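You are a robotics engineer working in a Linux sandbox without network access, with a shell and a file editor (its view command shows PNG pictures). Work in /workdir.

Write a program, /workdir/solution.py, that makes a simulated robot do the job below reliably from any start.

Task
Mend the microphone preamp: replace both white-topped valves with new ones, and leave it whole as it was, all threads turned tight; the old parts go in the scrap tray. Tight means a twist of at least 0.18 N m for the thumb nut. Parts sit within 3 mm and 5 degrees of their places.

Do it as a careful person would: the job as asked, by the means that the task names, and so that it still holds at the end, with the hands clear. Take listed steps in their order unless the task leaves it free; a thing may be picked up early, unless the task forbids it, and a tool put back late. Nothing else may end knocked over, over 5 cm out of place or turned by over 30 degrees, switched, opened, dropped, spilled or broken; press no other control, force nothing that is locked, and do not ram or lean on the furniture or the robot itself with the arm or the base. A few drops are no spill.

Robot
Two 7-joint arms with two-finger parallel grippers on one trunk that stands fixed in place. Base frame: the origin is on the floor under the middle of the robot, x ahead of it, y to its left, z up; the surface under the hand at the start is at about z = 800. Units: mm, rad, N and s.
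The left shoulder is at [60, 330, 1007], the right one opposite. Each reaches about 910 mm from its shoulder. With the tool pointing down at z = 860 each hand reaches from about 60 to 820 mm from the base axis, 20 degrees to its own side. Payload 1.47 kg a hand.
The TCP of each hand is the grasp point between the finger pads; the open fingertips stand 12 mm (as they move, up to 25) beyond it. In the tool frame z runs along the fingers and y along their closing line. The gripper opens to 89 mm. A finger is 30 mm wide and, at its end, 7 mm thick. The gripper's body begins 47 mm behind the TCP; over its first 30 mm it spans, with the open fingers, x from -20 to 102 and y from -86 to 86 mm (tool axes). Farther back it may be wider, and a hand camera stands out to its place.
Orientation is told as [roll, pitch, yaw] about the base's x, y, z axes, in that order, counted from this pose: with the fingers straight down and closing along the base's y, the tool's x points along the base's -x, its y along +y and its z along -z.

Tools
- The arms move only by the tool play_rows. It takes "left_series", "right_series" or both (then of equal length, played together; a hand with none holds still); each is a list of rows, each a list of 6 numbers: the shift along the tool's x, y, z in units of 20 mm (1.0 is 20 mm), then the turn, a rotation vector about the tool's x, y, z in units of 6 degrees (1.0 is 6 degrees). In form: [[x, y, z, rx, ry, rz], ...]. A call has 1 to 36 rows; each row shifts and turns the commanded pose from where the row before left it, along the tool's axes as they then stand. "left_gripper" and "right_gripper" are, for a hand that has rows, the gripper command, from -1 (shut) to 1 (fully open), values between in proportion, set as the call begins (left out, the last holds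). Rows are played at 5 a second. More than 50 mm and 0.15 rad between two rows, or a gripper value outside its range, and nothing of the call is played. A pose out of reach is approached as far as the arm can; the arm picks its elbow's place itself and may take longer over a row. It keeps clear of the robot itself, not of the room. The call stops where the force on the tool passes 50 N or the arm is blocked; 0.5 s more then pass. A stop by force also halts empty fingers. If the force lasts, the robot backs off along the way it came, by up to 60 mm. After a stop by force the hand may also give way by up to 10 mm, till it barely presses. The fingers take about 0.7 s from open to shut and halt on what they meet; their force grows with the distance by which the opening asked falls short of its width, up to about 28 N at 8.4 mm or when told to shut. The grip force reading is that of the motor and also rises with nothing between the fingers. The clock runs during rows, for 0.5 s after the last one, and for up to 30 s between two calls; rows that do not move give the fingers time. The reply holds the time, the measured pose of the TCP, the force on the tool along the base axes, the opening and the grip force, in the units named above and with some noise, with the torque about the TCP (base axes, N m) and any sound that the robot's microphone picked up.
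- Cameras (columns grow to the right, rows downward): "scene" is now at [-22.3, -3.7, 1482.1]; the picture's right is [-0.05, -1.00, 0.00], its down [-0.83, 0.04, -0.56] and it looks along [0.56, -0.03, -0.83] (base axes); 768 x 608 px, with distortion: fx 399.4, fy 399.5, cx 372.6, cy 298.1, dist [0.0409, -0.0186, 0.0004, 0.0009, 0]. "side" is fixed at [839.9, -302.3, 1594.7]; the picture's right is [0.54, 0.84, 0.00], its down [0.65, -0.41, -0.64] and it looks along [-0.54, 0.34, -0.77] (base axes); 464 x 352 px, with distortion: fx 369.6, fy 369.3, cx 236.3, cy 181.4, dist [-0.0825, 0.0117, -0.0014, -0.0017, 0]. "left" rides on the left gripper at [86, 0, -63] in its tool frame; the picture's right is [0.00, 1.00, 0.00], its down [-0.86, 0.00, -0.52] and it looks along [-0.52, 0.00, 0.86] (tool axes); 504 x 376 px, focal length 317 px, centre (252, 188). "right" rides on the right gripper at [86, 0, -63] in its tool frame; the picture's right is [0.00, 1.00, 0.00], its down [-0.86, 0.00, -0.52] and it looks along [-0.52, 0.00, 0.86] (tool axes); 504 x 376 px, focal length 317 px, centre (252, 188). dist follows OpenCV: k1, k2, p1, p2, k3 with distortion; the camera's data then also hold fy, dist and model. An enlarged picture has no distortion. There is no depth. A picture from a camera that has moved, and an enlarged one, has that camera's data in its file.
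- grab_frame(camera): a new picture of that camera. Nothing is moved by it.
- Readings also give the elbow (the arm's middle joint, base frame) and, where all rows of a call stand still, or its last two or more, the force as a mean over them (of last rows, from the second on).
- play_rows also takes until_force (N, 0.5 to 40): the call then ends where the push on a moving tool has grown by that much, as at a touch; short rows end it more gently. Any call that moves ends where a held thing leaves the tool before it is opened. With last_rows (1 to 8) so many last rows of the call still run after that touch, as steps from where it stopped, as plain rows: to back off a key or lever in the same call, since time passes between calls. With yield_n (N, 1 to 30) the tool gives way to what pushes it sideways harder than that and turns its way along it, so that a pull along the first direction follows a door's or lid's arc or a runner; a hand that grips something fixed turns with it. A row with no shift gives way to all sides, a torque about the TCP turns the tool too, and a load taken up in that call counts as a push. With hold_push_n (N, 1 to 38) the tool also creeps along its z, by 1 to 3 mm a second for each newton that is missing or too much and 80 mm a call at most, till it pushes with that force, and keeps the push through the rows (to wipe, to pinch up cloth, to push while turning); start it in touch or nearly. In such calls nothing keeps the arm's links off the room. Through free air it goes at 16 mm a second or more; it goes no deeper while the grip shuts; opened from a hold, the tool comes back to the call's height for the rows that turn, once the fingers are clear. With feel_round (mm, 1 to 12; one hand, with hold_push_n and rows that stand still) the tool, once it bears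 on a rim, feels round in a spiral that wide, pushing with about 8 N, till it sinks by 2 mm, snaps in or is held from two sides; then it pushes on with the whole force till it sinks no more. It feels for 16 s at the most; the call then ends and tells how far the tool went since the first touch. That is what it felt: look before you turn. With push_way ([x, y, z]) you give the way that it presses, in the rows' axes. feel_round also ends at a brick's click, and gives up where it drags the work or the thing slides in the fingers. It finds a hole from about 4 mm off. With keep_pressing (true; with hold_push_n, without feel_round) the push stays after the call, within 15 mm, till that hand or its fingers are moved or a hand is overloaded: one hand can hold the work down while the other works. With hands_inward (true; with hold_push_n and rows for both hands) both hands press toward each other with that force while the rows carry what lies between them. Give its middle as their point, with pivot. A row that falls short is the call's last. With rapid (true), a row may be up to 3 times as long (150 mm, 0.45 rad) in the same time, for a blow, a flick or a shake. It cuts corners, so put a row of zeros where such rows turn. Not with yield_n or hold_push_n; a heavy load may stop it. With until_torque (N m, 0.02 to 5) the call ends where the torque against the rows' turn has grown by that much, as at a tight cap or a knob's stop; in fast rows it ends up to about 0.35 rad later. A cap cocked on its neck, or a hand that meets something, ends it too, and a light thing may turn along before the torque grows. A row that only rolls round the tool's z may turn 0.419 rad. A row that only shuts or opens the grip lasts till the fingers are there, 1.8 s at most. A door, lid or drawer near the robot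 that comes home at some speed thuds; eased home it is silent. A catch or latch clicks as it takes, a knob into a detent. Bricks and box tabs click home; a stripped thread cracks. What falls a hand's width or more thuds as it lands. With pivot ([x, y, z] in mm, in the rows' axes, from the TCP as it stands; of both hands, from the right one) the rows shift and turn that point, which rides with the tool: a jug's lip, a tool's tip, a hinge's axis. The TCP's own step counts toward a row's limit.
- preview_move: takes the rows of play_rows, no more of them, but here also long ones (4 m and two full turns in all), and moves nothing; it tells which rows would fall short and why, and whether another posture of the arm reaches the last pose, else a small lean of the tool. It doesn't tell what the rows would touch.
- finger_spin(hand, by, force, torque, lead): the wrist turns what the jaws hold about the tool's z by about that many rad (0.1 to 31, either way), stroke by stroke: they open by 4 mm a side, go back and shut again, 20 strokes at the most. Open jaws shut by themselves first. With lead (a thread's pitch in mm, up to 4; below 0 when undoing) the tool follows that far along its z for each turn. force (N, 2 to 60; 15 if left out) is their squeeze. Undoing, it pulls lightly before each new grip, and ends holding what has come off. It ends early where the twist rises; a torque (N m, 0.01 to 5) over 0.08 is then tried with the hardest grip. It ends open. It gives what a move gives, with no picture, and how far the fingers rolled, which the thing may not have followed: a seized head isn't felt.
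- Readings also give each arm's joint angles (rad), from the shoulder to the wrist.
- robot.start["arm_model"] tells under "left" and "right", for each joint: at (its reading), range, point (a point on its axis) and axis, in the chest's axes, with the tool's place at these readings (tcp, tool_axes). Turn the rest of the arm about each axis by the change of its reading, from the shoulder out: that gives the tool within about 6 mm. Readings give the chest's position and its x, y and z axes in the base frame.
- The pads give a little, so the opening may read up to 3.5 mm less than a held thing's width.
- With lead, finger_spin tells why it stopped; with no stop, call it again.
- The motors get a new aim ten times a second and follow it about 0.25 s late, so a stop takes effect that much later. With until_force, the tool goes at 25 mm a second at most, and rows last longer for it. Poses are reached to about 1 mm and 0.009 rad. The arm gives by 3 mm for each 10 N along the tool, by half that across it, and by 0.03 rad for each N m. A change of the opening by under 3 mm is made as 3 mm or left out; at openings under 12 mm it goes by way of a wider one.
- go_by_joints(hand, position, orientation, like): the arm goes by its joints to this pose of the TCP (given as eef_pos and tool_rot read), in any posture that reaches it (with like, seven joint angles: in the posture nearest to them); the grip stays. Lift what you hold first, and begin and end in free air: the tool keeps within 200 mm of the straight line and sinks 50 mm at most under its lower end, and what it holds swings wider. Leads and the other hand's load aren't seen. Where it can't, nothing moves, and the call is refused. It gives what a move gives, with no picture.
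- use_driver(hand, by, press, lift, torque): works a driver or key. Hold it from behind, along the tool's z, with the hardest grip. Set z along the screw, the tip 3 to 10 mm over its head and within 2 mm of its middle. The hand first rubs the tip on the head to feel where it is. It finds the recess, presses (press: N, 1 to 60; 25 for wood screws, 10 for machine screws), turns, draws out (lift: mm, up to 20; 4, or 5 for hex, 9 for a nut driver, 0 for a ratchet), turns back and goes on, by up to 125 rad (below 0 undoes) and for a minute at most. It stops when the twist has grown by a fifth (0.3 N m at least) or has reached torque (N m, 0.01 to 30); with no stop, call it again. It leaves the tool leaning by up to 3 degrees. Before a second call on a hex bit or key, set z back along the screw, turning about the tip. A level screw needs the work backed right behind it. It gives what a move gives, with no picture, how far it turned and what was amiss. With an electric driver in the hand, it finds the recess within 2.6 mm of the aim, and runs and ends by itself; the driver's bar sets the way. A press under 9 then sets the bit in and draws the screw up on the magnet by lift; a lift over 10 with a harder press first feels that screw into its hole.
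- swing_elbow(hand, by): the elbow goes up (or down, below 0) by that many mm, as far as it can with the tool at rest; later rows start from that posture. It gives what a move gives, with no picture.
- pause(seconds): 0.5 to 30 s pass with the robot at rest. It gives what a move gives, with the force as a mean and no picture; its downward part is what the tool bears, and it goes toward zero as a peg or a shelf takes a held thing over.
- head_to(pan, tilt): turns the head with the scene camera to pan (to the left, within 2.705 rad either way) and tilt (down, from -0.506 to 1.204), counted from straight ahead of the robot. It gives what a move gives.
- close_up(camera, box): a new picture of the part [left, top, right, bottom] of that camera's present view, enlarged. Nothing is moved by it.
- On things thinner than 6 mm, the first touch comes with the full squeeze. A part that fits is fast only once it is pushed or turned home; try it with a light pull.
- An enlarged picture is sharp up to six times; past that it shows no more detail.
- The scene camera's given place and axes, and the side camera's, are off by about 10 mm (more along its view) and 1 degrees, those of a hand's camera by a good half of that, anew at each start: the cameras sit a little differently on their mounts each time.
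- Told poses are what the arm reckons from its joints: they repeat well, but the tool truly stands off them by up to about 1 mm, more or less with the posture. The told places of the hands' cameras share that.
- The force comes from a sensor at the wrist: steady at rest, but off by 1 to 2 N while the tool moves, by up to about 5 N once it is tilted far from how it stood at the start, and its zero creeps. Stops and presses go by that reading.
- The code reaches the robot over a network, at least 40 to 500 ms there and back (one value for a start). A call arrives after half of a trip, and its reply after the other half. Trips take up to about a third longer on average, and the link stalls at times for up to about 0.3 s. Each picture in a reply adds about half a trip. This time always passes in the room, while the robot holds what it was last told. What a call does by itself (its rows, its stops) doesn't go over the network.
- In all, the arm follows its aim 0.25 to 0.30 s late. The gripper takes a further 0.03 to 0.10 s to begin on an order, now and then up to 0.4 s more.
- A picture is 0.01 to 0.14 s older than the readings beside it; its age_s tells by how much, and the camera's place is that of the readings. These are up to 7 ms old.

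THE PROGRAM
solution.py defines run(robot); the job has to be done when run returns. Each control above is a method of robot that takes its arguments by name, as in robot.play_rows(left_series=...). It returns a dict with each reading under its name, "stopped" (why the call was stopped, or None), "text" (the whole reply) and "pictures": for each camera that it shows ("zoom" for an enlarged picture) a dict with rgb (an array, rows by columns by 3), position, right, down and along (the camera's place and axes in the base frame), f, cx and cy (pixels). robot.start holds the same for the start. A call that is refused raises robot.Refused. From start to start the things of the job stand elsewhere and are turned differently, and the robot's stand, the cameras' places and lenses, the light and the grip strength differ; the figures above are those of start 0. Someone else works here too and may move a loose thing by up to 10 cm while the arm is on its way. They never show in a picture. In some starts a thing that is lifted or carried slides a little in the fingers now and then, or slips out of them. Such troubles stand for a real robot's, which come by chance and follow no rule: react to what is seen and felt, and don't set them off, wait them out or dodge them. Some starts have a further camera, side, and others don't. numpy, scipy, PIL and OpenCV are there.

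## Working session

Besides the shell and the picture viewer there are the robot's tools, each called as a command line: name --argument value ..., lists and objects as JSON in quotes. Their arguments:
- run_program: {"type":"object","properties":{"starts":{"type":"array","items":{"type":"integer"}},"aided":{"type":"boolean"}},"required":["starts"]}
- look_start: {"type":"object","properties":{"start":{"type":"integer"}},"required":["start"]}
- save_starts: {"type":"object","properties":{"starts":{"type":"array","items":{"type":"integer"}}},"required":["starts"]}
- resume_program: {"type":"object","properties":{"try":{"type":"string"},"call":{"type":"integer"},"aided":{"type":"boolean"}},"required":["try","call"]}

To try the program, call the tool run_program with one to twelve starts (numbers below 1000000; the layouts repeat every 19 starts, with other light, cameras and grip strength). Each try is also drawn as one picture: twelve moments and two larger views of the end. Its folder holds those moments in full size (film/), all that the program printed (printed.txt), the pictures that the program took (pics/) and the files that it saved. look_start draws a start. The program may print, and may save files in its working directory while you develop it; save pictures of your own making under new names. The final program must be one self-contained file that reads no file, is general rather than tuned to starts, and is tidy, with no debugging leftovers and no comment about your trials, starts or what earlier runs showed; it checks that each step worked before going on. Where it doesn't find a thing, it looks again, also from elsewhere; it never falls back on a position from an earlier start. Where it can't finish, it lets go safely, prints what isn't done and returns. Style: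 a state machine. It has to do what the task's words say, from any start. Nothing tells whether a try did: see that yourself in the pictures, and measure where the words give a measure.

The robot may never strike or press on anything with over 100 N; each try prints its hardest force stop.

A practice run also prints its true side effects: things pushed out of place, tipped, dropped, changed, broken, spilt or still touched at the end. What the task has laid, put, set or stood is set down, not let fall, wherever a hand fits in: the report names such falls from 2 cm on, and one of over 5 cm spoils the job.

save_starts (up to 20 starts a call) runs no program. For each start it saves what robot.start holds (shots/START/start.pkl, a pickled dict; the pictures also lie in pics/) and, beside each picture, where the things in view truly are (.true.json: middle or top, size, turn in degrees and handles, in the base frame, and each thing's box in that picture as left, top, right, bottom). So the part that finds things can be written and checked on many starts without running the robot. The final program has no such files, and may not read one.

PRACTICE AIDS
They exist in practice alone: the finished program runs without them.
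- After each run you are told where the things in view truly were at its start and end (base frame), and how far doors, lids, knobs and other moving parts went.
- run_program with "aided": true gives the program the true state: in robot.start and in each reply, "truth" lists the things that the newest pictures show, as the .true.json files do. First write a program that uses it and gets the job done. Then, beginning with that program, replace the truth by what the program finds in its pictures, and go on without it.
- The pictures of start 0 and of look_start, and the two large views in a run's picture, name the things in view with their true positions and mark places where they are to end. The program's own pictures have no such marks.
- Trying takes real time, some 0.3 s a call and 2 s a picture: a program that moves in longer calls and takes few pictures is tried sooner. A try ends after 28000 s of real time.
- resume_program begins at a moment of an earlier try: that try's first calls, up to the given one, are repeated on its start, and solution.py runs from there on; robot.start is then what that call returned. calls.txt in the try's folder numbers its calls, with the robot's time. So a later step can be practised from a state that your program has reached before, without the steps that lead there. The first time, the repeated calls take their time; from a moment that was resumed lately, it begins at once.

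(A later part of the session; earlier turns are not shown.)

```bash
cd /workdir; sed -n 280,540p src/e_work.py
```

```text
        around = Spot(*place[:2], bearing(axes[:, 0]))
        offsets = ((0, 0), (2.2, 0), (-2.2, 0), (0, 2), (0, -2), (4.4, 0), (-4.4, 0))
        if not any(self.rub_in(around.point(*offset, place[2]), axes, depth) for offset in offsets):
            raise Trouble(f"the {self.load.name} did not find its seat")

    def mate(self, place, axes, depth):
        """From above, feel for the height at which the load bears beside its seat, then seek the seat.

        The place is where it should bear. Gives the height at which it did."""
        self.settle(place + UP * 11 + axes[:, 1] * 4.5, axes, step=10.0)
        if not self.feel(self.place - UP * 19, slowly=19.0):
            raise Trouble(f"the {self.load.name} did not meet its seat")
        height = self.place[2]
        self.seek(at(place, height), axes, depth)
        return height

    def push_home(self):
        """Push a valve down till it is heard to snap in or, failing that, holds against a light pull."""
        for force in (18, 36):
            if "snap" in self.press([STILL] * 10, force, yield_n=1)[1]["text"]:
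                return
        if not self.feel(self.place + UP * 4, slowly=4.0):
            raise Trouble("the valve does not go home")
        self.press([STILL] * 10, 36, yield_n=1)

    def straighten(self, valve):
        """Grip a seated valve from slants to either side by turns, which brings its top over its foot."""
        self.load = None
        for side in np.array([30, -30, 30, -30, 0]) * DEG:
            self.play([STILL] * 3, 32.0)
            self.settle(*top_grip(self, side).pose(valve), step=10.0)
            self.play([STILL] * 4, 0.0)
        self.press([STILL] * 10, 18)


# ---------------------------------------------------------------- choosing grips and places

PIN_END_HOLD = 8.0
TOP_HOLD = 54.0
NUT_LEANS = np.array([0, 12, -12, 18, -18, 24, -24, 36]) * DEG
GUARD_LEANS = np.array([0, 12, 24, 36]) * DEG
ROLLING_HOLD = 28.0
TRAY_OPENING = 30.0
ALL_ROUND = np.arange(-180, 180, 30) * DEG


def nut_grip(hand, side, lean=0.0, opening=44.0, margin=4.0, shift=0.0):
    """A grip on the standing nut; the more it leans, the nearer to the pads' lower corners, less the shift."""
    axes = downward(side, lean, side)
    corner = np.array([-15.0 if lean >= 0 else 15.0, 0.0, fingertip(NUT_SIZE[1])])
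    aside = (min(15 * np.cos(lean), 4.5 / max(abs(np.tan(lean)), 0.1)) + shift) * np.sign(corner[0])
    return Grip(hand, heading(side) * aside + UP * 2.3 - axes @ corner, axes, NUT_SIZE[1], opening, margin)


def easiest_sides(hand, thing):
    """Sides for the camera in a thing's own axes, the easiest for the wrist first."""
    outward = hand.outward(thing.top) - thing.spot.yaw
    return sorted(np.arange(-180, 180, 15) * DEG, key=lambda side: abs(wrap(side - outward)))


def choose_nut_grip(hands, nut):
    """The most upright grip that there is room for."""
    leans = NUT_LEANS if nut.foot < GUARD_TOP else [0.0]
    for fingers, lean, hand in itertools.product(((44, 4, 0), (35, 2, 0), (35, 2, 6), (33, 1, 8)), leans, hands):
        for side in easiest_sides(hand, nut):
            grip = nut_grip(hand, side, lean, *fingers)
            if grip.lifts(nut, 12) and (nut.foot >= GUARD_TOP or grip.fits(nut)):
                return grip
    raise Trouble("no hand gets at the nut")


def hub_grip(hands, nut):
    """A grip on the hub of a nut that lies upside down, with the fingertips a little over its head; or None."""
    place = UP * (NUT_HEIGHT - HUB_HEIGHT + 2 + fingertip(2 * HUB_RADIUS))
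    grips = (Grip(hand, place, downward(side), 2 * HUB_RADIUS, 23.0, 3.0)
             for hand in hands for side in easiest_sides(hand, nut))
    return next((grip for grip in grips if grip.lifts(nut, 12) and grip.fits(nut)), None)


def guard_grip(hand, size, side, lean, along=0.0, deep=9.0):
    """A grip from above on a guard that stands or lies in that size."""
    axes = downward(side, lean, side)
    return Grip(hand, np.array([along, 0, size[2] - deep]) - 8 * axes[:, 2], axes, size[1],
                min(size[1] + 15, FULL_OPENING), 4.0)


def guard_grips(hands):
    return [guard_grip(hand, GUARD_SIZE, side, lean) for side in (0, np.pi) for lean in GUARD_LEANS for hand in hands]


def rolling_grip(hands, guard):
    """A grip from which a hand can offer the guard's left face to the other hand; or None."""
    grips = [guard_grip(hand, guard.size, side, lean, along, 18.0) for lean in GUARD_LEANS[:-1]
             for hand, side, along in zip(hands, (np.pi, 0.0), (ROLLING_HOLD, -ROLLING_HOLD))]
    return next((grip for grip in grips if grip.lifts(guard) and grip.fits(guard)), None)


def top_grip(hand, side=0.0):
    return Grip(hand, UP * TOP_HOLD, downward(side), STANDING_VALVE[1], 36.0)


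def depth_above_table(axes, opening, width, aside):
    """How far beyond the TCP a lying valve's axis is when the fingertips just clear the bench."""
    lowest = min(axes[2] @ (x, aside + y * (opening / 2 + 7), fingertip(width)) for x in (-15, 15) for y in (-1, 1))
    return (2.2 - lowest - VALVE_RADIUS) / -axes[2, 2]


def best_first(costed_choices):
    return [choice for _, choice in sorted(costed_choices, key=lambda pair: pair[0])]


def side_grips(*fingers):
    """Grips on the sides of a lying valve, for fingers that come in as (opening, margin, aside, added cost)."""
    for hold, side, pitch, roll, (opening, margin, aside, cost) in itertools.product(
            (PIN_END_HOLD, 5, 11, 15, 22, 30, 38, 44), (0, np.pi), range(-40, 41, 10), range(-16, 17, 8), fingers):
        axes = turn([roll * DEG, 0, 0]) @ turn([0, -pitch * DEG, 0]) @ downward(side)
        depth = depth_above_table(axes, opening, opening, aside)
        if depth - 10.5 * abs(np.tan(pitch * DEG)) < 23.5:
            frees_top = hold < 12 and -10 <= pitch <= 20
            cost += abs(pitch) + 2 * abs(roll) + abs(hold - (PIN_END_HOLD if frees_top else 30)) + side
            place = np.array([hold - VALVE_LENGTH / 2, 0, VALVE_RADIUS]) - axes[:, 2] * depth
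            yield cost, Grip(None, place, axes, LYING_VALVE[1], opening, margin, aside, frees_top)


def end_grips():
    """Grips on the ends of a lying valve."""
    for side, roll, shift, (opening, margin, cost) in itertools.product(
            (-np.pi / 2, np.pi / 2), range(-40, 41, 10), (0, 4, -4, 7, -7), ((72, 4, 0), (68, 2, 50))):
        axes = turn([roll * DEG, 0, 0]) @ downward(side)
        depth = depth_above_table(axes, opening, VALVE_LENGTH, 0) - shift * axes[2, 0] / -axes[2, 2]
        if depth < 17:
            place = UP * VALVE_RADIUS - axes[:, 2] * depth + axes[:, 0] * shift
            yield cost + abs(roll) + 2 * abs(shift), Grip(None, place, axes, VALVE_LENGTH, opening, margin)


SIDE_GRIPS = best_first(side_grips((34, 5, 0, 0), (29, 3, 0, 12), (32, 2.5, 3.5, 20), (32, 2.5, -3.5, 20)))
HANDING_GRIPS = [grip for grip in SIDE_GRIPS if grip.frees_top]
TIGHT_GRIPS = best_first([*end_grips(), *side_grips((30, 1, 3.5, 40), (30, 1, -3.5, 40))])


def lying_grip(hands, valve, grips):
    """The first of the grips with which one of the hands gets at a lying valve, or None."""
    return next((grip for grip in (replace(each, hand=hand) for each in grips for hand in hands)
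                 if grip.fits(valve)), None)


def plan_slide(bench, hands, suits):
    """A grip on the empty holder, and a shift of it along the bench after which the bench suits; or None."""
    for holder in bench.all("holder"):
        grips = [Grip(hand, np.array([along, 0, 29.0]), downward(side), HOLDER_SIZE[1], 56.0, 3.0)
                 for along in (0, 15, -15, 30, -30) for hand in hands for side in (0, np.pi)]
        for shift in (*circle(24, count=8), *circle(36, count=12)):
            halfway, slid = (holder.shifted(shift * share) for share in (0.5, 1.0))
            if (bench.grid.read(bench.top, slid.points()).all()
                    and all(bench.keeps_clear(each.points(), 2, holder) for each in (halfway, slid))):
                grip = next((grip for grip in grips if grip.fits(holder) and grip.fits(slid, holder)), None)
                with bench.supposing(holder, slid):
                    if grip is not None and suits():
                        return grip, shift
    return None


def plan_stand(bench, thing, grips, keep_free, suits=lambda placed: True):
    """One of the grips, and the thing as that grip stands it on the bench, away from the points to keep free."""
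    grid, room = bench.grid, bench.room_for(thing.size, keep_free)
    yaws = np.arange(-90, 91, 15) * DEG if thing.name == "guard" else ALL_ROUND
    places = grid.points(TABLE)[::4, ::4, :2]
    by_yaw = np.array([cv2.dilate(room, np.uint8(grid.beyond(thing.size, yaw, 1) < 0))[::4, ::4]
                       + 10 * abs(wrap(yaw - thing.spot.yaw)) for yaw in yaws])
    by_grip = np.array([0.5 * np.maximum(np.linalg.norm(places - grip.hand.shoulder[:2], axis=-1) - 660, 0)
                        + 200 * grip.lean for grip in grips])
    costs = by_grip[:, None] + by_yaw + 0.3 * np.linalg.norm(places - bench.stud.xy, axis=-1)
    for gap, index in itertools.product((4.0, 0.0), np.argsort(costs, axis=None)[:np.isfinite(costs).sum()]):
        which, turned, row, column = np.unravel_index(index, costs.shape)
        grip, placed = grips[which], replace(thing, spot=Spot(*places[row, column], yaws[turned]), foot=TABLE)
        if (grip.lifts(placed, 24) and placed.distance(keep_free).min(initial=gap) >= gap
                and grip.fits(placed, thing) and suits(placed)):
            return grip, placed
    raise Trouble(f"there is no room for the {thing.name}")


def tray_places(bench):
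    """How ill a place in the tray suits, and a valve as it would lie there, clear of the walls.

    Best is across an end of the tray, worst is on the scrap."""
    tray = bench.one("tray")
    for slant, along in itertools.product(range(-180, 180, 15), range(-32, 33, 8)):
        spot = Spot(*tray.spot.point(along)[:2], tray.spot.yaw + slant * DEG)
        valve = Thing("stray valve", LYING_VALVE, spot, TRAY_FLOOR)
        if tray.distance(valve.corners(-3)).min() > 3:
            on_scrap = valve.level_distance(bench.scrap).min(initial=9) < 2
            yield abs(abs(slant) - 90) / 2 - 2 * abs(along) + 1000 * on_scrap, valve.raised(10 * on_scrap)


def plan_lay_down(hand):
    """A pose in which a valve held by its top leans into the tray, as flat as can be; or None."""
    choices = []
    for (cost, valve), lean in itertools.product(tray_places(hand.bench), np.array([60, 45, 38, 30]) * DEG):
        axes = downward(valve.spot.yaw, lean, valve.spot.yaw)
        rest = max(6 * np.sin(lean), VALVE_RADIUS * np.sin(lean) - 7 * np.cos(lean))
        place = valve.spot.point(VALVE_LENGTH / 2 - 4, 0, valve.foot + rest) - axes[:, 2] * TOP_HOLD
        choices += [(cost - lean / DEG + tightness, (place, axes, margin))
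                    for margin, stretch, tightness in ((4, 330, 0), (2, 300, 200), (1, 270, 400))
                    if hand.stance(place, axes)[0] > stretch]
    return next(((place, axes) for place, axes, margin in best_first(choices)
                 if hand.fits(place, axes, TRAY_OPENING, margin)), None)


def plan_flat_in_tray(grip):
    """A pose in which a grip on a lying valve lays it in the tray; or None."""
    places = best_first(tray_places(grip.hand.bench))
    return next((grip.pose(valve) for valve in places if grip.lifts(valve) and grip.fits(valve)), None)


def valve_offer(giver, taker):
    """The taker's grip on the giver's valve, and the two hands' poses as counted from the valve's middle."""
    way_in_tool = giver.grip.axes[0]
    lean = np.pi / 4 + np.arcsin(way_in_tool[2]) / 2
    way = unit([0, taker.shoulder[1], 0]) * np.sin(lean) + UP * np.cos(lean)
    axes = frame(way, UP) @ frame(way_in_tool, -UP).T
    return top_grip(taker), [(-axes @ giver.grip.in_tool(UP * VALVE_RADIUS), axes),
                             (way * (TOP_HOLD - VALVE_LENGTH / 2), frame(-way, -UP))]


def nut_offer(giver, taker):
    """The taker's grip on the head of the giver's nut, and the two hands' poses as counted from the nut's middle."""
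    taken = Grip(taker, UP * (HUB_HEIGHT + 3 + fingertip(NUT_SIZE[1])), downward(0.0), NUT_SIZE[1], 36.0)
    poses = []
    for hand, distance in ((giver, giver.grip.place[2] - 2), (taker, taken.place[2])):
        back = unit([0, hand.shoulder[1], 0])
        poses.append((back * (distance - NUT_HEIGHT / 2), frame(-back, UP)))
    return taken, poses


def guard_offer(giver, taker):
    """The taker's grip on the left face of the giver's guard, and the poses as counted from the guard's middle."""
    given, size = giver.grip, giver.load.size
    taken = guard_grip(taker, rolled(size), bearing(given.axes[:, 0]), 0, -np.sign(given.place[0]) * ROLLING_HOLD, 18.0)
    along = np.array([np.sign(taken.axes[0, 0]), 0.0, 0.0])
    poses = []
    for grip, height in ((given, size[2]), (taken, size[1])):
        axes = frame(unit([0, grip.hand.shoulder[1], 0]) + UP, along)
        poses.append((axes @ (grip.place - UP * height / 2), axes @ grip.axes))
    return taken, poses


def plan_meeting(giver, grip, poses):
    """The poses of the giver and of the hand that takes over with that grip, shifted to where there is room."""
    stud, taker = giver.bench.stud, grip.hand
    for z, y, x in itertools.product(range(900, 1100, 20), (60, 100, 20), (0, -50, 50, -100, 100)):
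        middle = np.array([np.clip(stud.x, 420, 500) + x, stud.y + y, z])
        giver_pose, (place, axes) = shifted = [(middle + place, axes) for place, axes in poses]
        if (giver.reaches(*giver_pose) and giver.is_clear(giver.body(giver.grip.width + 18), *giver_pose, 18)
                and giver.stance(*giver_pose)[0] > 330 and taker.fits(place, axes, grip.opening + 8, 18)
                and taker.stance(place - axes[:, 2] * 100, axes)[0] > 330):
            return shifted
    raise Trouble(f"there is no room to hand the {giver.load.name} over")
```

```bash
cd /workdir; sed -n 1,330p src/f_job.py
```

```text
# ---------------------------------------------------------------- the job

OLD_VALVES = 2
TIGHT = 0.27
NUT_SEAT = 3.5
MOST_STEPS, MOST_SETBACKS, MOST_SETBACKS_IN_A_STATE = 300, 30, 10


class Job:
    """The state machine. Each state is a method that does one step, checks it and names the next state."""

    def __init__(self, robot):
        self.link = Link(robot)
        self.bench = Bench()
        self.hands = self.left, self.right = [Worker(self.link, name, self.bench) for name in ("left", "right")]
        self.setbacks = Counter()
        self.trouble = None
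        self.opened = self.room_made = self.guard_rolled = self.nut_upended = False
        self.threaded = True
        self.refitted = set()
        self.scrapped = self.strays = 0

    def run(self):
        state = self.locate
        for count in itertools.count():
            state = self.step(self.give_up if count == MOST_STEPS else state)
            if state is None:
                return

    def step(self, state):
        try:
            return state()
        except Exception as trouble:
            print(f"{state.__name__}: {trouble}")
            self.trouble = trouble
            self.setbacks[state.__name__] += 1
        if state == self.give_up:
            return None
        if sum(self.setbacks.values()) > MOST_SETBACKS or self.setbacks[state.__name__] > MOST_SETBACKS_IN_A_STATE:
            return self.give_up
        return self.recover

    # ---- what there is to do

    def other(self, hand):
        return self.right if hand is self.left else self.left

    def use(self, hand):
        self.other(hand).park()
        return hand

    def holder(self):
        return next((hand for hand in self.hands if hand.load is not None), None)

    def held(self):
        return Counter(hand.load.name for hand in self.hands if hand.load is not None)

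    def sockets(self, *contents):
        return [along for along, content in self.bench.sockets.items() if content in contents]

    def valves_done(self):
        return len(self.sockets("sound")) == len(SOCKETS)

    def pulled(self):
        return 0 if self.sockets("unseen") else OLD_VALVES - len(self.sockets("old"))

    def lacking(self):
        """The things that are needed, and whose places are not known."""
        valves = OLD_VALVES if self.sockets("unseen") else len(self.sockets("old", "empty"))
        wanted = Counter({"nut": 1, "guard": 1, "tray": 1, "stray valve": self.strays,
                          "valve": valves - self.held()["upright valve"]})
        return wanted - Counter(thing.name for thing in self.bench.things) - self.held()

    def valve_names(self):
        """What a valve that lies about may be."""
        return ["valve", "stray valve"] if self.pulled() > self.scrapped else ["valve"]

    def lacks_valves(self):
        return any(name in self.lacking() for name in self.valve_names())

    def decide(self):
        bench = self.bench
        if not self.opened and not bench.all("nut"):
            return self.locate
        if self.lacking():
            return self.survey
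        if self.holder() is not None:
            return self.state_for_load(self.holder())
        if bench.all("stray valve"):
            return self.fetch_valve
        if bench.one("nut").foot == CHASSIS_TOP:
            return self.fetch_guard if bench.one("guard").foot > TABLE else self.fetch_nut
        if self.valves_done():
            if "guard" not in self.refitted:
                return self.fetch_guard
            return self.finish if "nut" in self.refitted else self.fetch_nut
        if bench.one("nut").foot > TABLE:
            return self.fetch_nut
        if bench.one("guard").foot > TABLE:
            return self.fetch_guard
        states = {"unseen": self.inspect, "old": self.pull, "loose": self.reseat, "empty": self.fetch_valve,
                  "new": self.inspect}
        return next(state for content, state in states.items() if self.sockets(content))

    def state_for_load(self, hand):
        """A load that may not sit true in the fingers is put down and taken afresh."""
        name, true = hand.load.name, hand.sits_true
        if name == "nut":
            ready = true and "guard" in self.refitted and hand.grip.lean < 15 * DEG and not self.nut_upended
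            return self.screw_on if ready else self.stow_nut
        if name == "guard":
            ready = true and self.valves_done() and self.bench.one("nut").foot == TABLE and self.takes_home(hand.grip)
            return self.fit_guard if ready else self.stow_guard
        if name == "valve":
            return self.hand_over if true and hand.grip.frees_top and hand in self.givers() else self.lay_aside
        if name == "upright valve":
            return self.insert if true else self.regrip
        return self.scrap if true or name == "old valve" else self.lay_aside

    def recover(self):
        if all(hand.aim is None for hand in self.hands):
            for hand in self.hands:
                hand.shunned.clear()
        for hand in self.hands:
            hand.withdraw()
        if not isinstance(self.trouble, Missing):
            return self.decide
        self.bench.guard_fell |= isinstance(self.trouble, Slipped) and self.trouble.name == "guard"
        self.bench.forget(self.trouble.name)
        return self.inspect if self.opened else self.decide

    def give_up(self):
        for hand in self.hands:
            with suppress(Trouble):
                hand.withdraw()
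        for hand in self.hands:
            if hand.load is not None:
                with suppress(Trouble):
                    self.use(hand).put(plan_stand(self.bench, hand.load, [hand.grip], NO_POINTS)[1])
        return self.finish

    def finish(self):
        for hand in sorted(self.hands, key=lambda hand: hand.parked):
            with suppress(Trouble):
                hand.park()
        tasks = {"the new valves are not both in their sockets": self.valves_done(),
                 "the old valves are not both in the scrap tray": self.scrapped >= OLD_VALVES,
                 "the guard is not back on": "guard" in self.refitted or not self.opened,
                 "the thumb nut is not back on and tight": "nut" in self.refitted or not self.opened}
        undone = [task for task, done in tasks.items() if not done]
        print("Not done: " + "; ".join(undone) + "." if undone else "The preamp is mended.")

    # ---- finding the work

    def locate(self):
        """Find the preamp by its brass nut; on a later try, with the hands aside and the head turned."""
        tries = sum(self.setbacks.values())
        if tries:
            for hand in self.hands:
                hand.park()
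            self.link.call("head_to", pan=0.2 * (tries % 3 - 1), tilt=0.9)
        for camera in ("scene", "side"):
            if camera in self.link.robot.start["pictures"]:
                nut = spot_nut(View(self.link.picture(camera)), Grid((STAND_FRONT, -450), (850, 450), 1.5), GUARD_TOP)
                if nut is not None:
                    self.bench.stud = nut
                    return self.calibrate
        raise Trouble("the preamp is not in sight")

    def calibrate(self):
        bench = self.bench
        by_right, by_left = (self.use(hand).calibrate() for hand in (self.right, self.left))
        self.right.bias = at(by_right.xy - by_left.xy, 0)
        self.right.sync()
        bench.stud, _ = find_guard_turn(self.left.view(by_left.point(z=GUARD_TOP), 105), by_left.turned_to(0))
        bench.things = [self.guard_at_home(), bench.on_preamp("nut", NUT_SIZE, foot=GUARD_TOP)]
        return self.decide

    def survey(self):
        """Look the bench over, line by line, till nothing is lacking; each time from slightly other places."""
        hand, bench, views, tried = self.use(self.left), self.bench, [], []
        bench.forget("valve", "stray valve")
        if self.opened:
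            self.search_chassis(hand)
        shift = 25 * wrap(self.setbacks["survey"], 3)
        for aside in (40, -70, 150):
            views += [hand.look_down(np.array([x + shift, bench.stud.y + aside + shift, TABLE]), 350, side=-15 * DEG)
                      for x in range(300, 821, 130)]
            bench.forget("tray", "holder")
            bench.read(views, ["holder", *self.lacking()])
            if bench.all("tray") and self.lacks_valves():
                self.confirm_valves(hand, bench.likely_valves(views, self.valve_names()), tried)
            bench.sort_out_clutter()
            if not self.lacking():
                return self.decide
        self.strays = len(bench.all("stray valve"))
        for name in self.lacking():
            raise Missing(name, "is not in sight")
        return self.decide

    def search_chassis(self, hand):
        """Look down behind the sockets, for a nut or a valve that has fallen on the chassis."""
        bench, grid = self.bench, Grid.around(self.bench.stud.xy, 116, 1.4)
        view = hand.look_down(bench.stud.point(0, -42, CHASSIS_TOP), 300, 125)
        if "nut" in self.lacking():
            spot = find_nut(view, grid, CHASSIS_TOP, bench.apart(grid, 8, CHASSIS_TOP))
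            if spot is not None:
                bench.things.append(Thing("nut", NUT_SIZE, spot, CHASSIS_TOP))
        if self.lacks_valves():
            allowed = bench.apart(grid, 8, CHASSIS_TOP + VALVE_RADIUS)
            valve, match = best_valve(view, grid, allowed, CHASSIS_TOP, self.valve_names())
            self.confirm_valves(hand, [valve] * (match > 0.7 * VALVE_SHOWS), [])

    def confirm_valves(self, hand, valves, tried):
        """Look closely at the likeliest valves that have not been tried, till none is lacking."""
        for likely in [valve for valve in valves if all(valve.spot.gap(spot) > 15 for spot in tried)][:6]:
            if self.lacks_valves():
                tried.append(likely.spot)
                valve, match = hand.sight_valve(likely, self.valve_names())
                if match > VALVE_SHOWS and valve.name in self.lacking():
                    self.bench.things.append(valve)

    def inspect(self):
        """Look down on the preamp: for a lost guard or nut and, with the guard off, at what the sockets hold."""
        bench, lacking = self.bench, self.lacking()
        distance = 230 + 15 * (self.setbacks["inspect"] % 3)
        view = self.use(self.left).look_down(bench.stud.point(z=VALVE_TOP), distance, 105)
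        if "guard" in lacking and find_guard_turn(view, bench.stud, span=10 * DEG)[1] > GUARD_SHOWS:
            bench.things.append(self.guard_at_home())
        spot = find_nut(view, Grid.around(bench.stud.xy, 90, 1.0), GUARD_TOP) if "nut" in lacking else None
        if spot is not None and self.guard_at_home().level_distance(spot.point()) == 0:
            perched = spot.gap(bench.stud) < 8 and not self.threaded
            bench.things.append(Thing("nut", NUT_SIZE, spot, STUD_TOP if perched else GUARD_TOP))
        if any(guard.foot == TABLE for guard in bench.all("guard")):
            self.note_sockets({along: read_socket(view, self.seated(along).spot) for along in SOCKETS})
        return self.check_tray if self.pulled() > self.scrapped and bench.all("tray") else self.decide

    def note_sockets(self, seen):
        sockets = self.bench.sockets
        if self.sockets("unseen"):
            if Counter(seen.values()) != {"old": OLD_VALVES, "sound": len(SOCKETS) - OLD_VALVES}:
                raise Trouble("the white-topped valves cannot be told from the others")
            sockets.update(seen)
        for along in self.sockets("old", "empty", "loose", "new"):
            if seen[along] == "empty":
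                sockets[along] = "empty"
            elif sockets[along] == "new":
                sockets[along] = "sound"
            elif sockets[along] == "empty" and self.holder() is None:
                sockets[along] = "old" if self.pulled() > self.scrapped else "loose"

    def look_in_tray(self, hand):
        """Find the tray anew, past the hand's load, and note the scrap in it. Tells how many valves that is."""
        tray = self.bench.one("tray")
        view = hand.look_down(tray.top - 70 * heading(hand.outward(tray.top)), 300)
        box = find_box([(view, redness(view.rgb))], Grid.around(tray.top, 110, 2.0), [TRAY_SIZE])
        if box is None:
            raise Missing("tray")
        _, tray.spot = box
        self.bench.scrap, count = read_tray(view, tray.spot)
        return count

    def check_tray(self):
        self.scrapped = min(self.look_in_tray(self.use(self.left)), self.pulled())
        self.strays = self.pulled() - self.scrapped - self.held()["old valve"]
        return self.decide

    def workroom(self):
        """Points that things put aside should keep away from: tray, holder, and valves with the hands at them."""
        points = [NO_POINTS] + [box.points() for box in self.bench.all("tray") + self.bench.all("holder")]
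        for valve in self.bench.all("valve") + self.bench.all("stray valve"):
            points.append(valve.points())
            _, grip = self.plan_pick([valve], self.hands, tight=self.room_made) or (valve, None)
            if grip is not None:
                place, axes = grip.way_in(valve)
                points.append(hand_points(grip.opening) @ axes.T + place)
        return np.vstack(points)

    def pass_on(self, giver, thing, grip, poses):
        """The other hand takes the giver's load, which is that thing to it, with that grip."""
        taker = self.other(self.use(giver))
        giver_pose, (place, axes) = plan_meeting(giver, grip, poses)
        giver.travel(*giver_pose)
        giver.settle(*giver_pose)
        taker.travel(place - axes[:, 2] * 100, axes, min(grip.opening + 8, FULL_OPENING))
        taker.settle(place - axes[:, 2] * 45, step=20.0)
        if taker.feel(place, 4.0):
            raise Trouble(f"the fingers met something on the way to the {giver.load.name}")
        taker.close_on(thing, grip)
        giver.let_go(giver.grip.width + 18, 70.0)

    # ---- the nut

    def fetch_nut(self):
        bench, nut = self.bench, self.bench.one("nut")
        grip = choose_nut_grip(self.hands, nut)
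        hand = self.use(grip.hand)
        view, spot = hand.sight_nut(nut, grip)
        if spot is None:
            raise Missing("nut")
        hub = None if self.threaded else find_hub(view, spot.point(z=nut.top[2]))
        nut.spot, self.nut_upended = (hub or spot).turned_to(nut.spot.yaw), hub is not None
        if nut.foot < GUARD_TOP and not grip.fits(nut):
            return self.decide
        if self.nut_upended and hub_grip(self.hands, nut):
            return self.turn_nut_over
        if not self.opened:
            bench.stud = spot.turned_to(bench.stud.yaw)
        hand.reach_round(nut, grip)
        self.opened = True
        if self.threaded and nut.foot > TABLE:
            hand.spin(-31, "come off")
        hand.close_on(nut, grip)
        hand.lift_off(20.0, 8.0)
        self.threaded = False
        return self.decide

    def turn_nut_over(self):
        """Pass a nut that fell on its head to the other hand, which takes it from the opposite side."""
        nut = self.bench.one("nut")
        grip = hub_grip(self.hands, nut)
        giver, taker = self.use(grip.hand), self.other(grip.hand)
        giver.reach_round(nut, grip)
        giver.feel(giver.place - UP * 5, slowly=5.0)
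        giver.close_on(nut, grip)
        giver.lift_off(20.0, 8.0)
        self.pass_on(giver, nut, *nut_offer(giver, taker))
        self.nut_upended = taker.sits_true = False
```

```bash
cd /workdir; sed -n 330,610p src/f_job.py; ls runs/052_start147 runs/052_start147/film; cat runs/052_start147/printed.txt
```

```text
        self.nut_upended = taker.sits_true = False
        return self.decide

    def stow_nut(self):
        hand, guard, keep_free = self.use(self.holder()), self.bench.one("guard"), self.workroom()
        if not self.valves_done() and guard.foot > TABLE:
            keep_free = np.vstack([keep_free, self.plan_guard_stand(guard, self.home_grips())[1].points()])
        hand.load.spot = hand.load.spot.turned_to(bearing(hand.axes[:, 0]))
        leans = NUT_LEANS[:2] if hand.grip.lean < 5 * DEG else [np.arcsin(hand.grip.axes[2, 0])]
        grips = [replace(nut_grip(hand, 0, lean), width=hand.grip.width) for lean in leans]
        hand.grip, placed = plan_stand(self.bench, hand.load, grips, keep_free,
                                       lambda placed: not self.nut_upended or hub_grip(self.hands, placed))
        hand.put(placed)
        return self.decide

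    def screw_on(self):
        hand, stud = self.use(self.holder()), self.bench.stud
        side = bearing(hand.grip.axes[:, 0])
        nut = Thing("nut", NUT_SIZE, stud.turned_to(hand.outward(stud.xy) - side), STUD_TOP)
        hand.travel_over(*hand.grip.pose(nut))
        height = hand.mate(*hand.grip.pose(nut), 2.0)
        if height - hand.press([STILL] * 10, 5, yield_n=1)[0] < NUT_SEAT:
            raise Trouble("the nut does not sit on the stud")
        hand.load, self.threaded = None, True
        self.bench.things.append(replace(nut, foot=GUARD_TOP))
        hand.play([STILL] * 3, hand.grip.opening)
        hand.settle(*nut_grip(hand, side).pose(nut.raised(-4)))
        tight, turned = hand.spin(31, "torque asked for", torque=TIGHT)
        hand.let_go(hand.grip.opening)
        if not tight or turned < 25:
            raise Trouble("the nut did not run down its thread and turn tight")
        self.refitted.add("nut")
        return self.decide

    # ---- the guard

    def guard_at_home(self):
        return self.bench.on_preamp("guard", GUARD_SIZE)

    def takes_home(self, grip):
        return grip.lifts(self.guard_at_home(), 70)

    def home_grips(self):
        return [grip for grip in guard_grips(self.hands) if self.takes_home(grip)]

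    def plan_guard_stand(self, guard, grips):
        home_grips = self.home_grips()

        def suits(placed):
            return (any(grip.lifts(placed) and grip.fits(placed, guard) for grip in home_grips)
                    and not (self.bench.guard_fell and rolling_grip(self.hands, placed) is None))

        return plan_stand(self.bench, guard, grips, self.workroom(), suits)

    def choose_guard_grip(self, guard):
        if guard.foot > TABLE:
            return self.plan_guard_stand(guard, self.home_grips())[0]
        for grip in self.home_grips() + guard_grips(self.hands):
            if grip.lifts(guard) and grip.fits(guard):
                return grip
        raise Missing("guard", "is out of the hands' reach")

    def fetch_guard(self):
        guard = self.bench.one("guard")
        if self.bench.guard_fell and guard.foot == TABLE:
            return self.check_guard
        grip = self.choose_guard_grip(guard)
        hand = self.use(grip.hand)
        if guard.foot == TABLE:
            hand.hover(guard.top, grip.pose(guard)[1], 110)
            spot = hand.sight_guard(guard)
            if spot is None:
                raise Missing("guard")
            guard.spot = spot
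        self.bench.guard_fell = False
        hand.take(guard, grip)
        self.refitted.discard("guard")
        hand.lift_off(30.0, 10.0)
        if guard.foot > TABLE:
            hand.lift(68.0, 20.0)
        return self.decide

    def check_guard(self):
        """See whether a guard that fell stands upright; seen at a slant, only then is its hole in the middle."""
        hand, guard = self.use(self.left), self.bench.one("guard")
        upright = replace(guard, size=GUARD_SIZE)
        hand.look_down(upright.top - 90 * heading(hand.outward(upright.top)), 230)
        spot = hand.sight_guard(upright)
        if spot is None:
            return self.roll_guard
        guard.size, guard.spot = GUARD_SIZE, spot
        self.bench.guard_fell = self.guard_rolled = False
        return self.decide

    def roll_guard(self):
        """Give a fallen guard a quarter turn about its length from hand to hand, each time the same way round."""
        guard = self.bench.one("guard")
        if not self.guard_rolled and rolling_grip(self.hands, guard) is None:
            guard.spot.yaw += np.pi
        grip = rolling_grip(self.hands, guard)
        if grip is None:
            raise Missing("guard", "is out of the hands' reach")
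        giver, taker = self.use(grip.hand), self.other(grip.hand)
        giver.take(guard, grip)
        giver.lift_off(30.0, 10.0)
        self.pass_on(giver, replace(guard, size=rolled(guard.size)), *guard_offer(giver, taker))
        self.guard_rolled, taker.sits_true = True, False
        return self.decide

    def stow_guard(self):
        hand = self.use(self.holder())
        hand.put(self.plan_guard_stand(hand.load, [hand.grip])[1])
        return self.decide

    def fit_guard(self):
        hand, bench, guard = self.use(self.holder()), self.bench, self.guard_at_home()
        perched, axes = hand.grip.pose(guard.raised(GUARD_PERCH))
        hand.travel_over(perched, axes, 85.0)
        hand.go(perched + UP * 57, axes)
        if hand.feel(perched + UP * 20, 4.0):
            raise Trouble("the guard does not go over the valves")
        height = hand.mate(perched, axes, 2.0)
        if height - hand.press([STILL] * 10, 5, yield_n=1)[0] < 0.7 * GUARD_PERCH:
            raise Trouble("the guard does not go down over the stud")
        bench.things.append(guard)
        hand.let_go(hand.grip.opening, 45.0)
        view = self.use(self.left).look_down(guard.top, 220, 105)
        spot, strength = find_guard_turn(view, bench.stud, span=10 * DEG)
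        if strength < GUARD_SHOWS or abs(spot.yaw - bench.stud.yaw) > 3 * DEG:
            raise Trouble("the guard does not sit straight")
        self.refitted.add("guard")
        return self.decide

    # ---- the valves

    def seated(self, along, name="upright valve"):
        return self.bench.on_preamp(name, STANDING_VALVE, along, foot=VALVE_FOOT)

    def hands_at(self, along):
        return [hand for hand in self.hands if top_grip(hand).lifts(self.seated(along), 22)]

    def givers(self):
        """The hands whose other hand reaches the next socket to fill."""
        takers = self.hands_at((self.sockets("empty") or SOCKETS[-1:])[0])
        return [hand for hand in self.hands if self.other(hand) in takers]

    def pull(self):
        along = self.sockets("old")[0]
        hand = next((hand for hand in self.hands_at(along) if plan_lay_down(hand) is not None), None)
        if hand is None:
            raise Trouble("no hand gets from the old valve to the tray")
        self.use(hand).take(self.seated(along, "old valve"), top_grip(hand))
        hand.go(hand.place + UP * 22, step=1.5)
        self.bench.sockets[along] = "empty"
        return self.decide

    def scrap(self):
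        hand = self.use(self.holder())
        self.look_in_tray(hand)
        pose = plan_lay_down(hand) if hand.load.name == "old valve" else plan_flat_in_tray(hand.grip)
        if pose is None:
            raise Trouble("the old valve cannot be laid in the tray")
        hand.set_down(*pose)
        hand.let_go(TRAY_OPENING if hand.load.name == "old valve" else hand.grip.opening, 50.0)
        return self.check_tray

    def plan_pick(self, valves, hands, tight=False):
        """A valve and a grip on it, or None. Best is a grip from which the valve can be handed over."""
        givers = [hand for hand in self.givers() if hand in hands]
        choices = [(givers, HANDING_GRIPS), (givers, SIDE_GRIPS),
                   ([hand for hand in hands if hand not in givers], SIDE_GRIPS), (hands, TIGHT_GRIPS * tight)]
        for (able, grips), valve in itertools.product(choices, valves):
            grip = lying_grip(able, valve, grips)
            if grip is not None:
                return valve, grip
        return None

    def to_fetch(self):
        valves = self.bench.all("stray valve") or self.bench.all("valve")
        return [valve for valve in valves if valve.foot > TABLE] or valves

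    def fetch_valve(self):
        pick = self.plan_pick(self.to_fetch(), self.hands, tight=self.room_made)
        if pick is None:
            return self.clear_way if self.room_made else self.make_room
        valve, grip = pick
        hand = self.use(grip.hand)
        seen, match = hand.sight_valve(valve, [valve.name])
        if match < VALVE_SHOWS - 0.05:
            raise Missing(valve.name)
        valve.spot = seen.spot
        pick = self.plan_pick([valve], [hand], tight=self.room_made)
        if pick is not None:
            hand.take(*pick)
            hand.lift(25.0)
        return self.decide

    def make_room(self):
        """Slide the empty holder a little, if that lets the fingers at a valve; then look at the bench anew."""
        bench, valves, self.room_made = self.bench, self.to_fetch(), True
        slide = plan_slide(bench, self.hands,
                           lambda: any(lying_grip(self.hands, valve, SIDE_GRIPS[:200]) for valve in valves))
        if slide is not None:
            grip, shift = slide
            hand = self.use(grip.hand)
            try:
                hand.reach_round(bench.one("holder"), grip)
                hand.play([STILL] * 4, 0.0)
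                hand.feel(hand.place + shift + UP, 8.0)
                hand.let_go(grip.opening)
            finally:
                bench.forget(valves[0].name)
        return self.decide

    def clear_way(self):
        """Put the nut or the guard elsewhere, if that lets the fingers at a valve."""
        for name, fetch in (("nut", self.fetch_nut), ("guard", self.fetch_guard)):
            with self.bench.supposing(self.bench.one(name)):
                if self.plan_pick(self.to_fetch(), self.hands, tight=True) is not None:
                    return fetch
        self.room_made = False
        raise Missing(self.to_fetch()[0].name, "is out of the hands' reach")

    def lay_aside(self):
        """Lay the valve where a hand can take it by its pins' end."""
        hand, givers = self.use(self.holder()), self.givers()
        grips = HANDING_GRIPS if self.setbacks["lay_aside"] else HANDING_GRIPS[:60]
        hand.put(plan_stand(self.bench, hand.load, [hand.grip], self.workroom(),
                            lambda placed: lying_grip(givers, placed, grips))[1])
        return self.decide

    def hand_over(self):
        giver = self.holder()
        self.pass_on(giver, self.seated(SOCKETS[0]), *valve_offer(giver, self.other(giver)))
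        return self.decide

    def regrip(self):
        """Stand the valve on the bench, and grip it afresh with the hand turned crosswise."""
        hand = self.use(self.holder())
        valve, crosswise = hand.load, top_grip(hand, np.pi / 2)
        grip, placed = plan_stand(self.bench, valve, [hand.grip], self.workroom(),
                                  lambda placed: crosswise.lifts(placed) and crosswise.fits(placed))
        hand.set_down(*grip.pose(placed))
        hand.load = None
        hand.play([STILL] * 3, 44.0)
        hand.go(*crosswise.pose(placed))
        hand.close_on(valve, grip)
        hand.lift(25.0)
        return self.decide

    def insert(self):
        hand, along = self.use(self.holder()), self.sockets("empty")[0]
        valve = self.seated(along)
        home, axes = hand.grip.pose(valve)
        hand.travel_over(self.bench.stud.point(along, 50, home[2]), axes, 45.0)
        rim = at(home, SOCKET_TOP)
        ring, roundness = find_circle(hand.view(rim, 30), rim, SOCKET_CIRCLES, 6)
        if roundness > 0.5:
            valve.spot = ring.turned_to(valve.spot.yaw)
        place = valve.spot.point(z=SOCKET_TOP + TOP_HOLD)
        hand.travel_over(place, axes)
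        hand.mate(place, axes, 0.8)
        hand.push_home()
        self.bench.sockets[along] = "new"
        hand.straighten(valve)
        hand.let_go(36.0, 45.0)
        return self.decide

    def reseat(self):
        """Take a valve that has dropped into a socket out again, to put it in properly."""
        along = self.sockets("loose")[0]
        hand = self.use(self.hands_at(along)[0])
        hand.take(self.seated(along), top_grip(hand))
        hand.go(hand.place + UP * 22, step=1.5)
        hand.sits_true, self.bench.sockets[along] = False, "empty"
        return self.decide


def run(robot):
    Job(robot).run()
runs/052_start147:
calls.txt
film
film.png
pics
printed.txt
solution.py

runs/052_start147/film:
00_0s.png
01_11s.png
02_30s.png
03_43s.png
04_62s.png
05_80s.png
06_110s.png
07_190s.png
08_352s.png
09_391s.png
10_462s.png
11_518s.png
stow_guard: the guard found no firm stand
stow_guard: the guard found no firm stand
stow_guard: the guard found no firm stand
stow_guard: the guard found no firm stand
stow_guard: the guard found no firm stand
stow_guard: the guard found no firm stand
stow_guard: the guard found no firm stand
stow_guard: the guard found no firm stand
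stow_guard: the guard found no firm stand
stow_guard: the guard found no firm stand
stow_guard: the guard found no firm stand
Not done: the new valves are not both in their sockets; the old valves are not both in the scrap tray; the guard is not back on; the thumb nut is not back on and tight.
```

```bash
cd /workdir; sed -n 85,135p runs/052_start147/calls.txt | cut -c1-260; ls runs/052_start147/pics | tail -20
```

```text
85 342.1 s finger_spin
86 343.6 s play_rows
87 345.4 s play_rows
88 351.9 s play_rows
89 353.8 s play_rows
90 355.4 s play_rows
91 356.5 s play_rows
92 361.1 s play_rows
93 362.6 s play_rows
94 364.1 s play_rows
95 365.5 s play_rows
96 370.4 s play_rows
97 373.1 s play_rows
98 375.8 s play_rows
99 377.2 s go_by_joints
100 379.6 s play_rows
101 381.7 s play_rows
102 382.8 s play_rows
103 383.8 s play_rows
104 386.5 s play_rows
105 388.2 s play_rows
106 390.7 s play_rows
107 392.4 s play_rows
108 397.0 s play_rows
109 399.1 s play_rows
110 401.5 s play_rows
111 402.6 s play_rows
112 403.8 s play_rows
113 405.4 s play_rows
114 406.4 s play_rows
115 410.3 s play_rows
116 411.8 s play_rows
117 412.9 s play_rows
118 414.1 s play_rows
119 415.8 s play_rows
120 416.9 s play_rows
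121 420.6 s play_rows
122 422.1 s play_rows
123 423.2 s play_rows
124 424.5 s play_rows
125 426.2 s play_rows
126 427.2 s play_rows
127 430.9 s play_rows
128 432.4 s play_rows
129 433.4 s play_rows
130 434.8 s play_rows
131 436.2 s play_rows
132 437.3 s play_rows
133 441.8 s play_rows
134 443.3 s play_rows
135 444.4 s play_rows
064_zoom.json
064_zoom.png
065_zoom.json
065_zoom.png
068_left.json
068_left.png
072_left.json
072_left.png
075_left.json
075_left.png
079_left.json
079_left.png
083_left.json
083_left.png
087_zoom.json
087_zoom.png
090_zoom.json
090_zoom.png
094_zoom.json
094_zoom.png
```

View /workdir/runs/052_start147/film/10_462s.png

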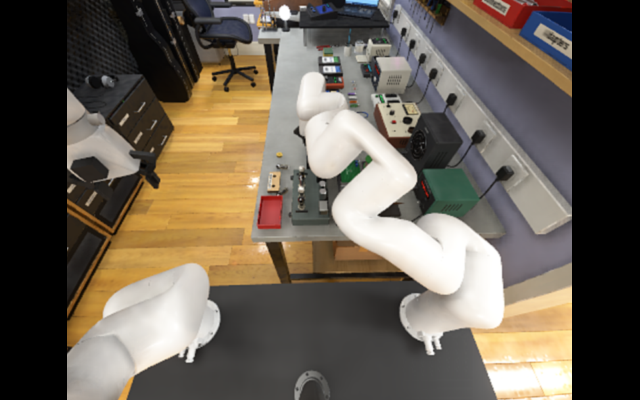

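```bash
cd /workdir; cat z_dev.py build.sh lg.py; cat resume.txt
```

```text
# ---- development hooks
import pickle, traceback, re as _re, io as _io, glob as _glob
np.set_printoptions(precision=1, suppress=True, linewidth=170)
SPY_HELD = False
_LOG = open('log.txt', 'w'); _VIEWS = []; _STATES = {}; _NOW = dict(state='', job=None)
def log(*a): print(*a, file=_LOG, flush=True)
def _truth(rep):
    return ' '.join(f"{t['name'].split()[0][:6]}{t['name'].split()[-1][:3]}{[round(float(c)) for c in t['centre']]}y{t.get('yaw')}t{t.get('tilt')}".replace(' ', '')
                    for t in rep.get('truth', []) if 'centre' in t and any(k in t['name'] for k in ('topped', 'nut', 'guard', 'tray', 'valve holder', 'microphone')))
class _Spy:
    def __init__(self, robot): self._r = robot; self.start = robot.start; self.Refused = robot.Refused; self.n = 0; self.last_truth = None; self.last = None
    def __getattr__(self, name):
        def f(**k):
            self.n += 1
            try: rep = getattr(self._r, name)(**k)
            except self._r.Refused as e:
                log(self.n, name, 'REFUSED', e); self.n -= 1; raise
            h = k.get('hand') or k.get('camera') or ('left' if 'left_series' in k else 'right')
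            opts = {a: (len(b) if 'series' in a else round(b, 2) if isinstance(b, float) else b) for a, b in k.items() if a not in ('push_way', 'position', 'orientation', 'like', 'hand', 'camera')}
            if name in ('grab_frame', 'close_up'): log(self.n, name, h, f'#{len(_VIEWS)}', _truth(rep))
            elif name == 'preview_move': log(self.n, name, rep['text'][:200])
            elif h + '_eef_pos' in rep:
                self.last = rep
                log(self.n, f"{rep['time']:.0f}s", name[:6], h[0], ' '.join(f"{a.split('_')[-1][:5]}={b}" for a, b in opts.items()), rep[h + '_eef_pos'], 'w', rep[h + '_gripper_width'], 'F', rep[h + '_force'], 'el', [int(e) for e in rep[h + '_elbow']],
                    rep.get('fingers rolled', ''), ' '.join(_re.findall(r'heard: .*', rep['text'])), (rep['stopped'] or '')[:160], 'q', [round(q, 2) for q in rep[h + '_joint angles']])
            self.last_truth = rep.get('truth')
            job = _NOW['job']
            if SPY_HELD and name == 'play_rows' and job and self.start.get('truth'):
                hand = getattr(job, h)
                if hand.load is not None:
                    self.n += 1
                    T = [t for t in self._r.grab_frame(camera=h).get('truth', []) if 'centre' in t and hand.load.name.split()[-1].replace('valve', 'topped') in t['name']]
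                    p = np.array(rep[h + '_eef_pos']); A = Rotation.from_euler("xyz", rep[h + '_tool_rot']).as_matrix() @ downward(np.pi)
                    if T:
                        t = min(T, key=lambda t: np.linalg.norm(t['centre'] - p)); log('   HELD', hand.load.name, (t['centre'] - p) @ A, 'tilt', t['tilt'], 'lean', round(np.arccos(min(1, -A[2, 2])) / DEG), 'yaw', round(wrap(t['yaw'] * DEG - bearing(A[:, 1]) + np.pi / 2) / DEG), 'c', t['centre'])
            return rep
        return f
_view = Hand.view
def _keep(self, target=None, reach=None):
    v = _view(self, target, reach)
    _VIEWS.append(dict(state=_NOW['state'], hand=self.name, picture=v.picture, mount=self.mount.copy(), blinds=[cv2.convexHull(np.float32(v.project(b)), returnPoints=False).ravel() for b in v.blinds], target=target, stud=(self.bench.stud.x, self.bench.stud.y, self.bench.stud.yaw), pose=self.measured(), truth=self.link.robot.last_truth, opening=self.opening, call=self.link.robot.n))
    _VIEWS[-1]['blinds'] = [b[i] for b, i in zip(v.blinds, _VIEWS[-1]['blinds'])]
    return v
Hand.view = _keep
class _P(pickle.Pickler):
    def persistent_id(self, o):
        if isinstance(o, _Spy): return 'robot'
        if isinstance(o, type) and o.__module__ == Job.__module__: return o.__name__
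class _U(pickle.Unpickler):
    def persistent_load(self, i): return self.robot if i == 'robot' else globals()[i]
_step = Job.step
def _logged(self, state):
    n = self.link.robot.n
    _NOW['state'] = state.__name__; state.__name__ != 'decide' and log('=====', state.__name__, 'call', n, ''.join(c[0] for c in self.bench.sockets.values()))
    self.trouble, tr = None if state.__name__ != 'recover' else Trouble('x'), self.trouble
    keep = self.link.reply; self.link.reply = {k: v for k, v in keep.items() if k not in ('pictures', 'truth')}
    b = _io.BytesIO(); _P(b).dump(self); self.link.reply = keep; self.trouble = tr
    import zlib; n in _STATES or _STATES.setdefault(n, (state.__name__, zlib.compress(b.getvalue(), 1)))
    def traced():
        try: return state()
        except Trouble as e: log('TROUBLE', e); raise
        except Exception: log('BUG', traceback.format_exc()); raise
    traced.__name__ = state.__name__
    return _step(self, state if state.__name__ == 'give_up' else traced)
Job.step = _logged
def load_job(run, call, robot):
    import zlib
    name, data = pickle.load(open(_glob.glob(f'/workdir/runs/{run}*/states.pkl')[0], 'rb'))[call]
    u = _U(_io.BytesIO(zlib.decompress(data))); u.robot = robot
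    return u.load(), name
def run(robot):
    spy = _Spy(robot)
    try:
        if robot.start['time'] > 0:
            run_name, call = open('/workdir/resume.txt').read().split()[:2]
            spy.start = dict(pickle.load(open('/workdir/shots/19/start.pkl', 'rb')), truth=robot.start.get('truth'))
            job, name = load_job(run_name, int(call), spy); spy.n = int(call); _NOW['job'] = job
            if not hasattr(job.bench, 'front'): job.bench.front = 300.0; job.bench.bare = job.bench.free.copy()
            if not hasattr(job.bench, 'guard_fell'): job.bench.guard_fell = job.guard_rolled = False
            if not hasattr(job, 'nut_upended'): job.nut_upended = False
            if 'EXPERIMENT' in globals(): return EXPERIMENT(job)
            state = getattr(job, name)
            while state is not None: state = job.step(state)
        else:
            job = _NOW['job'] = Job(spy); job.run()
    except Exception as e:
        print('FAILED in', _NOW['state'], repr(e)); log('FAILED', traceback.format_exc())
    finally:
        log('things', [(t.name, t.spot.xy, round(t.spot.yaw / DEG)) for t in _NOW['job'].bench.things])
        pickle.dump(_VIEWS, open('views.pkl', 'wb')); pickle.dump(_STATES, open('states.pkl', 'wb'))
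#!/bin/sh
cd /workdir
if [ "$1" = final ]; then cat src/[a-g]_*.py > solution.py; else cat src/[a-g]_*.py z_dev.py > solution.py; fi
python -c "import solution"
import sys,glob,re
# usage: lg.py run state [count] [occurrence]   |  lg.py run -N (tail)
L=open(glob.glob(f'/workdir/runs/{sys.argv[1]}*/log.txt')[0]).read().split('\n')
if sys.argv[2][0]=='-':
    e=next((i for i,l in enumerate(L) if l.startswith(('FAILED','things'))),len(L)); L=L[max(0,e+int(sys.argv[2])):e]
elif sys.argv[2].isdigit():
    i=[k for k,l in enumerate(L) if l.startswith(sys.argv[2]+' ')][0]; L=L[i:i+int(sys.argv[3])]
else:
    i=[k for k,l in enumerate(L) if l.startswith('===== '+sys.argv[2])][int(sys.argv[4]) if len(sys.argv)>4 else 0]; L=L[i:i+(int(sys.argv[3]) if len(sys.argv)>3 else 15)]
for l in L:
    w=l.split()
    if len(w)>3 and w[1] in('close_up','grab_frame'): l=' '.join([w[0],w[2][0],w[3]])
    l=re.sub(r' q \[.*| el \[[^]]*\]| \d+s play_r|serie=\d+ |; the commanded.*| socket None|stopped in row \d+ \(\w+ hand\): ','',l).replace(', ',',')
    l=re.sub(r'the force on the tool changed.*','TOUCH',l); l=re.sub(r' +',' ',l)
    print(l[:200])
044_start123 183
```

```bash
cd /workdir; ./build.sh; ls -la solution.py
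```

```text
-rw-r--r-- 1 agent agent 110224 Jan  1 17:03 solution.py
```

run_program --starts '[147]' --aided true

```text
start 147: the program ran to its end; ended at 1458 s after 581 calls; force stops 0; side effects: none; picture: runs/053_start147/film.png
truly, at the start (base frame, mm): microphone preamp middle [453.0, -2.0, 869.0], turned 180.0 degrees; valve guard middle [453.0, 22.0, 889.0], turned 180.0 degrees; silver-topped valve middle [620.0, 105.0, 811.0], turned 83.0 degrees; silver-topped valve middle [480.0, 22.0, 884.0], turned 180.0 degrees; silver-topped valve middle [484.0, 99.0, 811.0], turned 131.0 degrees; silver-topped valve middle [384.0, 23.0, 884.0], turned 180.0 degrees; thumb nut middle [453.0, 22.0, 934.0], turned 180.0 degrees; white-topped valve middle [522.0, 22.0, 884.0], turned 180.0 degrees; white-topped valve middle [426.0, 22.0, 884.0], turned 180.0 degrees; scrap tray top [394.0, 137.0, 803.0], turned 180.0 degrees; soldering iron middle [402.0, -252.0, 841.0], turned -90.0 degrees; scrap tray middle [394.0, 137.0, 815.0], turned 180.0 degrees; circuit board middle [560.0, -170.0, 850.0], turned 180.0 degrees; valve holder middle [539.0, 136.0, 808.0], turned 180.0 degrees; soldering iron cord middle [347.0, -220.0, 809.0]; soldering iron rest middle [400.0, -250.0, 825.0], turned -90.0 degrees
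truly, at the end (base frame, mm): microphone preamp middle [453.0, -2.0, 869.0], turned 180.0 degrees; valve guard middle [453.0, 23.0, 889.0], turned 180.0 degrees; silver-topped valve middle [426.0, 23.0, 884.0], turned -180.0 degrees; silver-topped valve middle [522.0, 22.0, 884.0], turned -14.0 degrees; thumb nut middle [453.0, 22.0, 934.0], turned 135.0 degrees; white-topped valve middle [416.0, 131.0, 814.0], turned 149.0 degrees; white-topped valve middle [370.0, 135.0, 814.0], turned 150.0 degrees; scrap tray top [394.0, 137.0, 803.0], turned 180.0 degrees; soldering iron middle [402.0, -252.0, 841.0], turned -90.0 degrees; soldering iron cord middle [347.0, -220.0, 809.0]; soldering iron rest middle [400.0, -250.0, 825.0], turned -90.0 degrees; tip temperature knob middle [402.0, -401.0, 846.0], turned to 0.0 degrees (shut 0.0, open 270.0); soldering station power switch middle [470.0, -399.0, 841.0], turned to -0.0 degrees (shut 0.0, open 48.0); soldering station middle [430.0, -480.0, 857.0], turned 180.0 degrees; scrap tray middle [394.0, 137.0, 815.0], turned 180.0 degrees; circuit board middle [560.0, -170.0, 850.0], turned 180.0 degrees
truly, parts that move: lead tester test button slides from 0 (shut) to 3 (open) mm: -0 at the start, -0 to -0 on the way, -0 at the end; tip temperature knob turns from 0 (shut) to 270 (open) degrees: 0 at the start, 0 to 0 on the way, 0 at the end; soldering station power switch turns from 0 (shut) to 48 (open) degrees: -0 at the start, -0 to -0 on the way, -0 at the end
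fetch_valve: the valve was not between the fingers
fetch_valve: the valve was not between the fingers
The preamp is mended.
```

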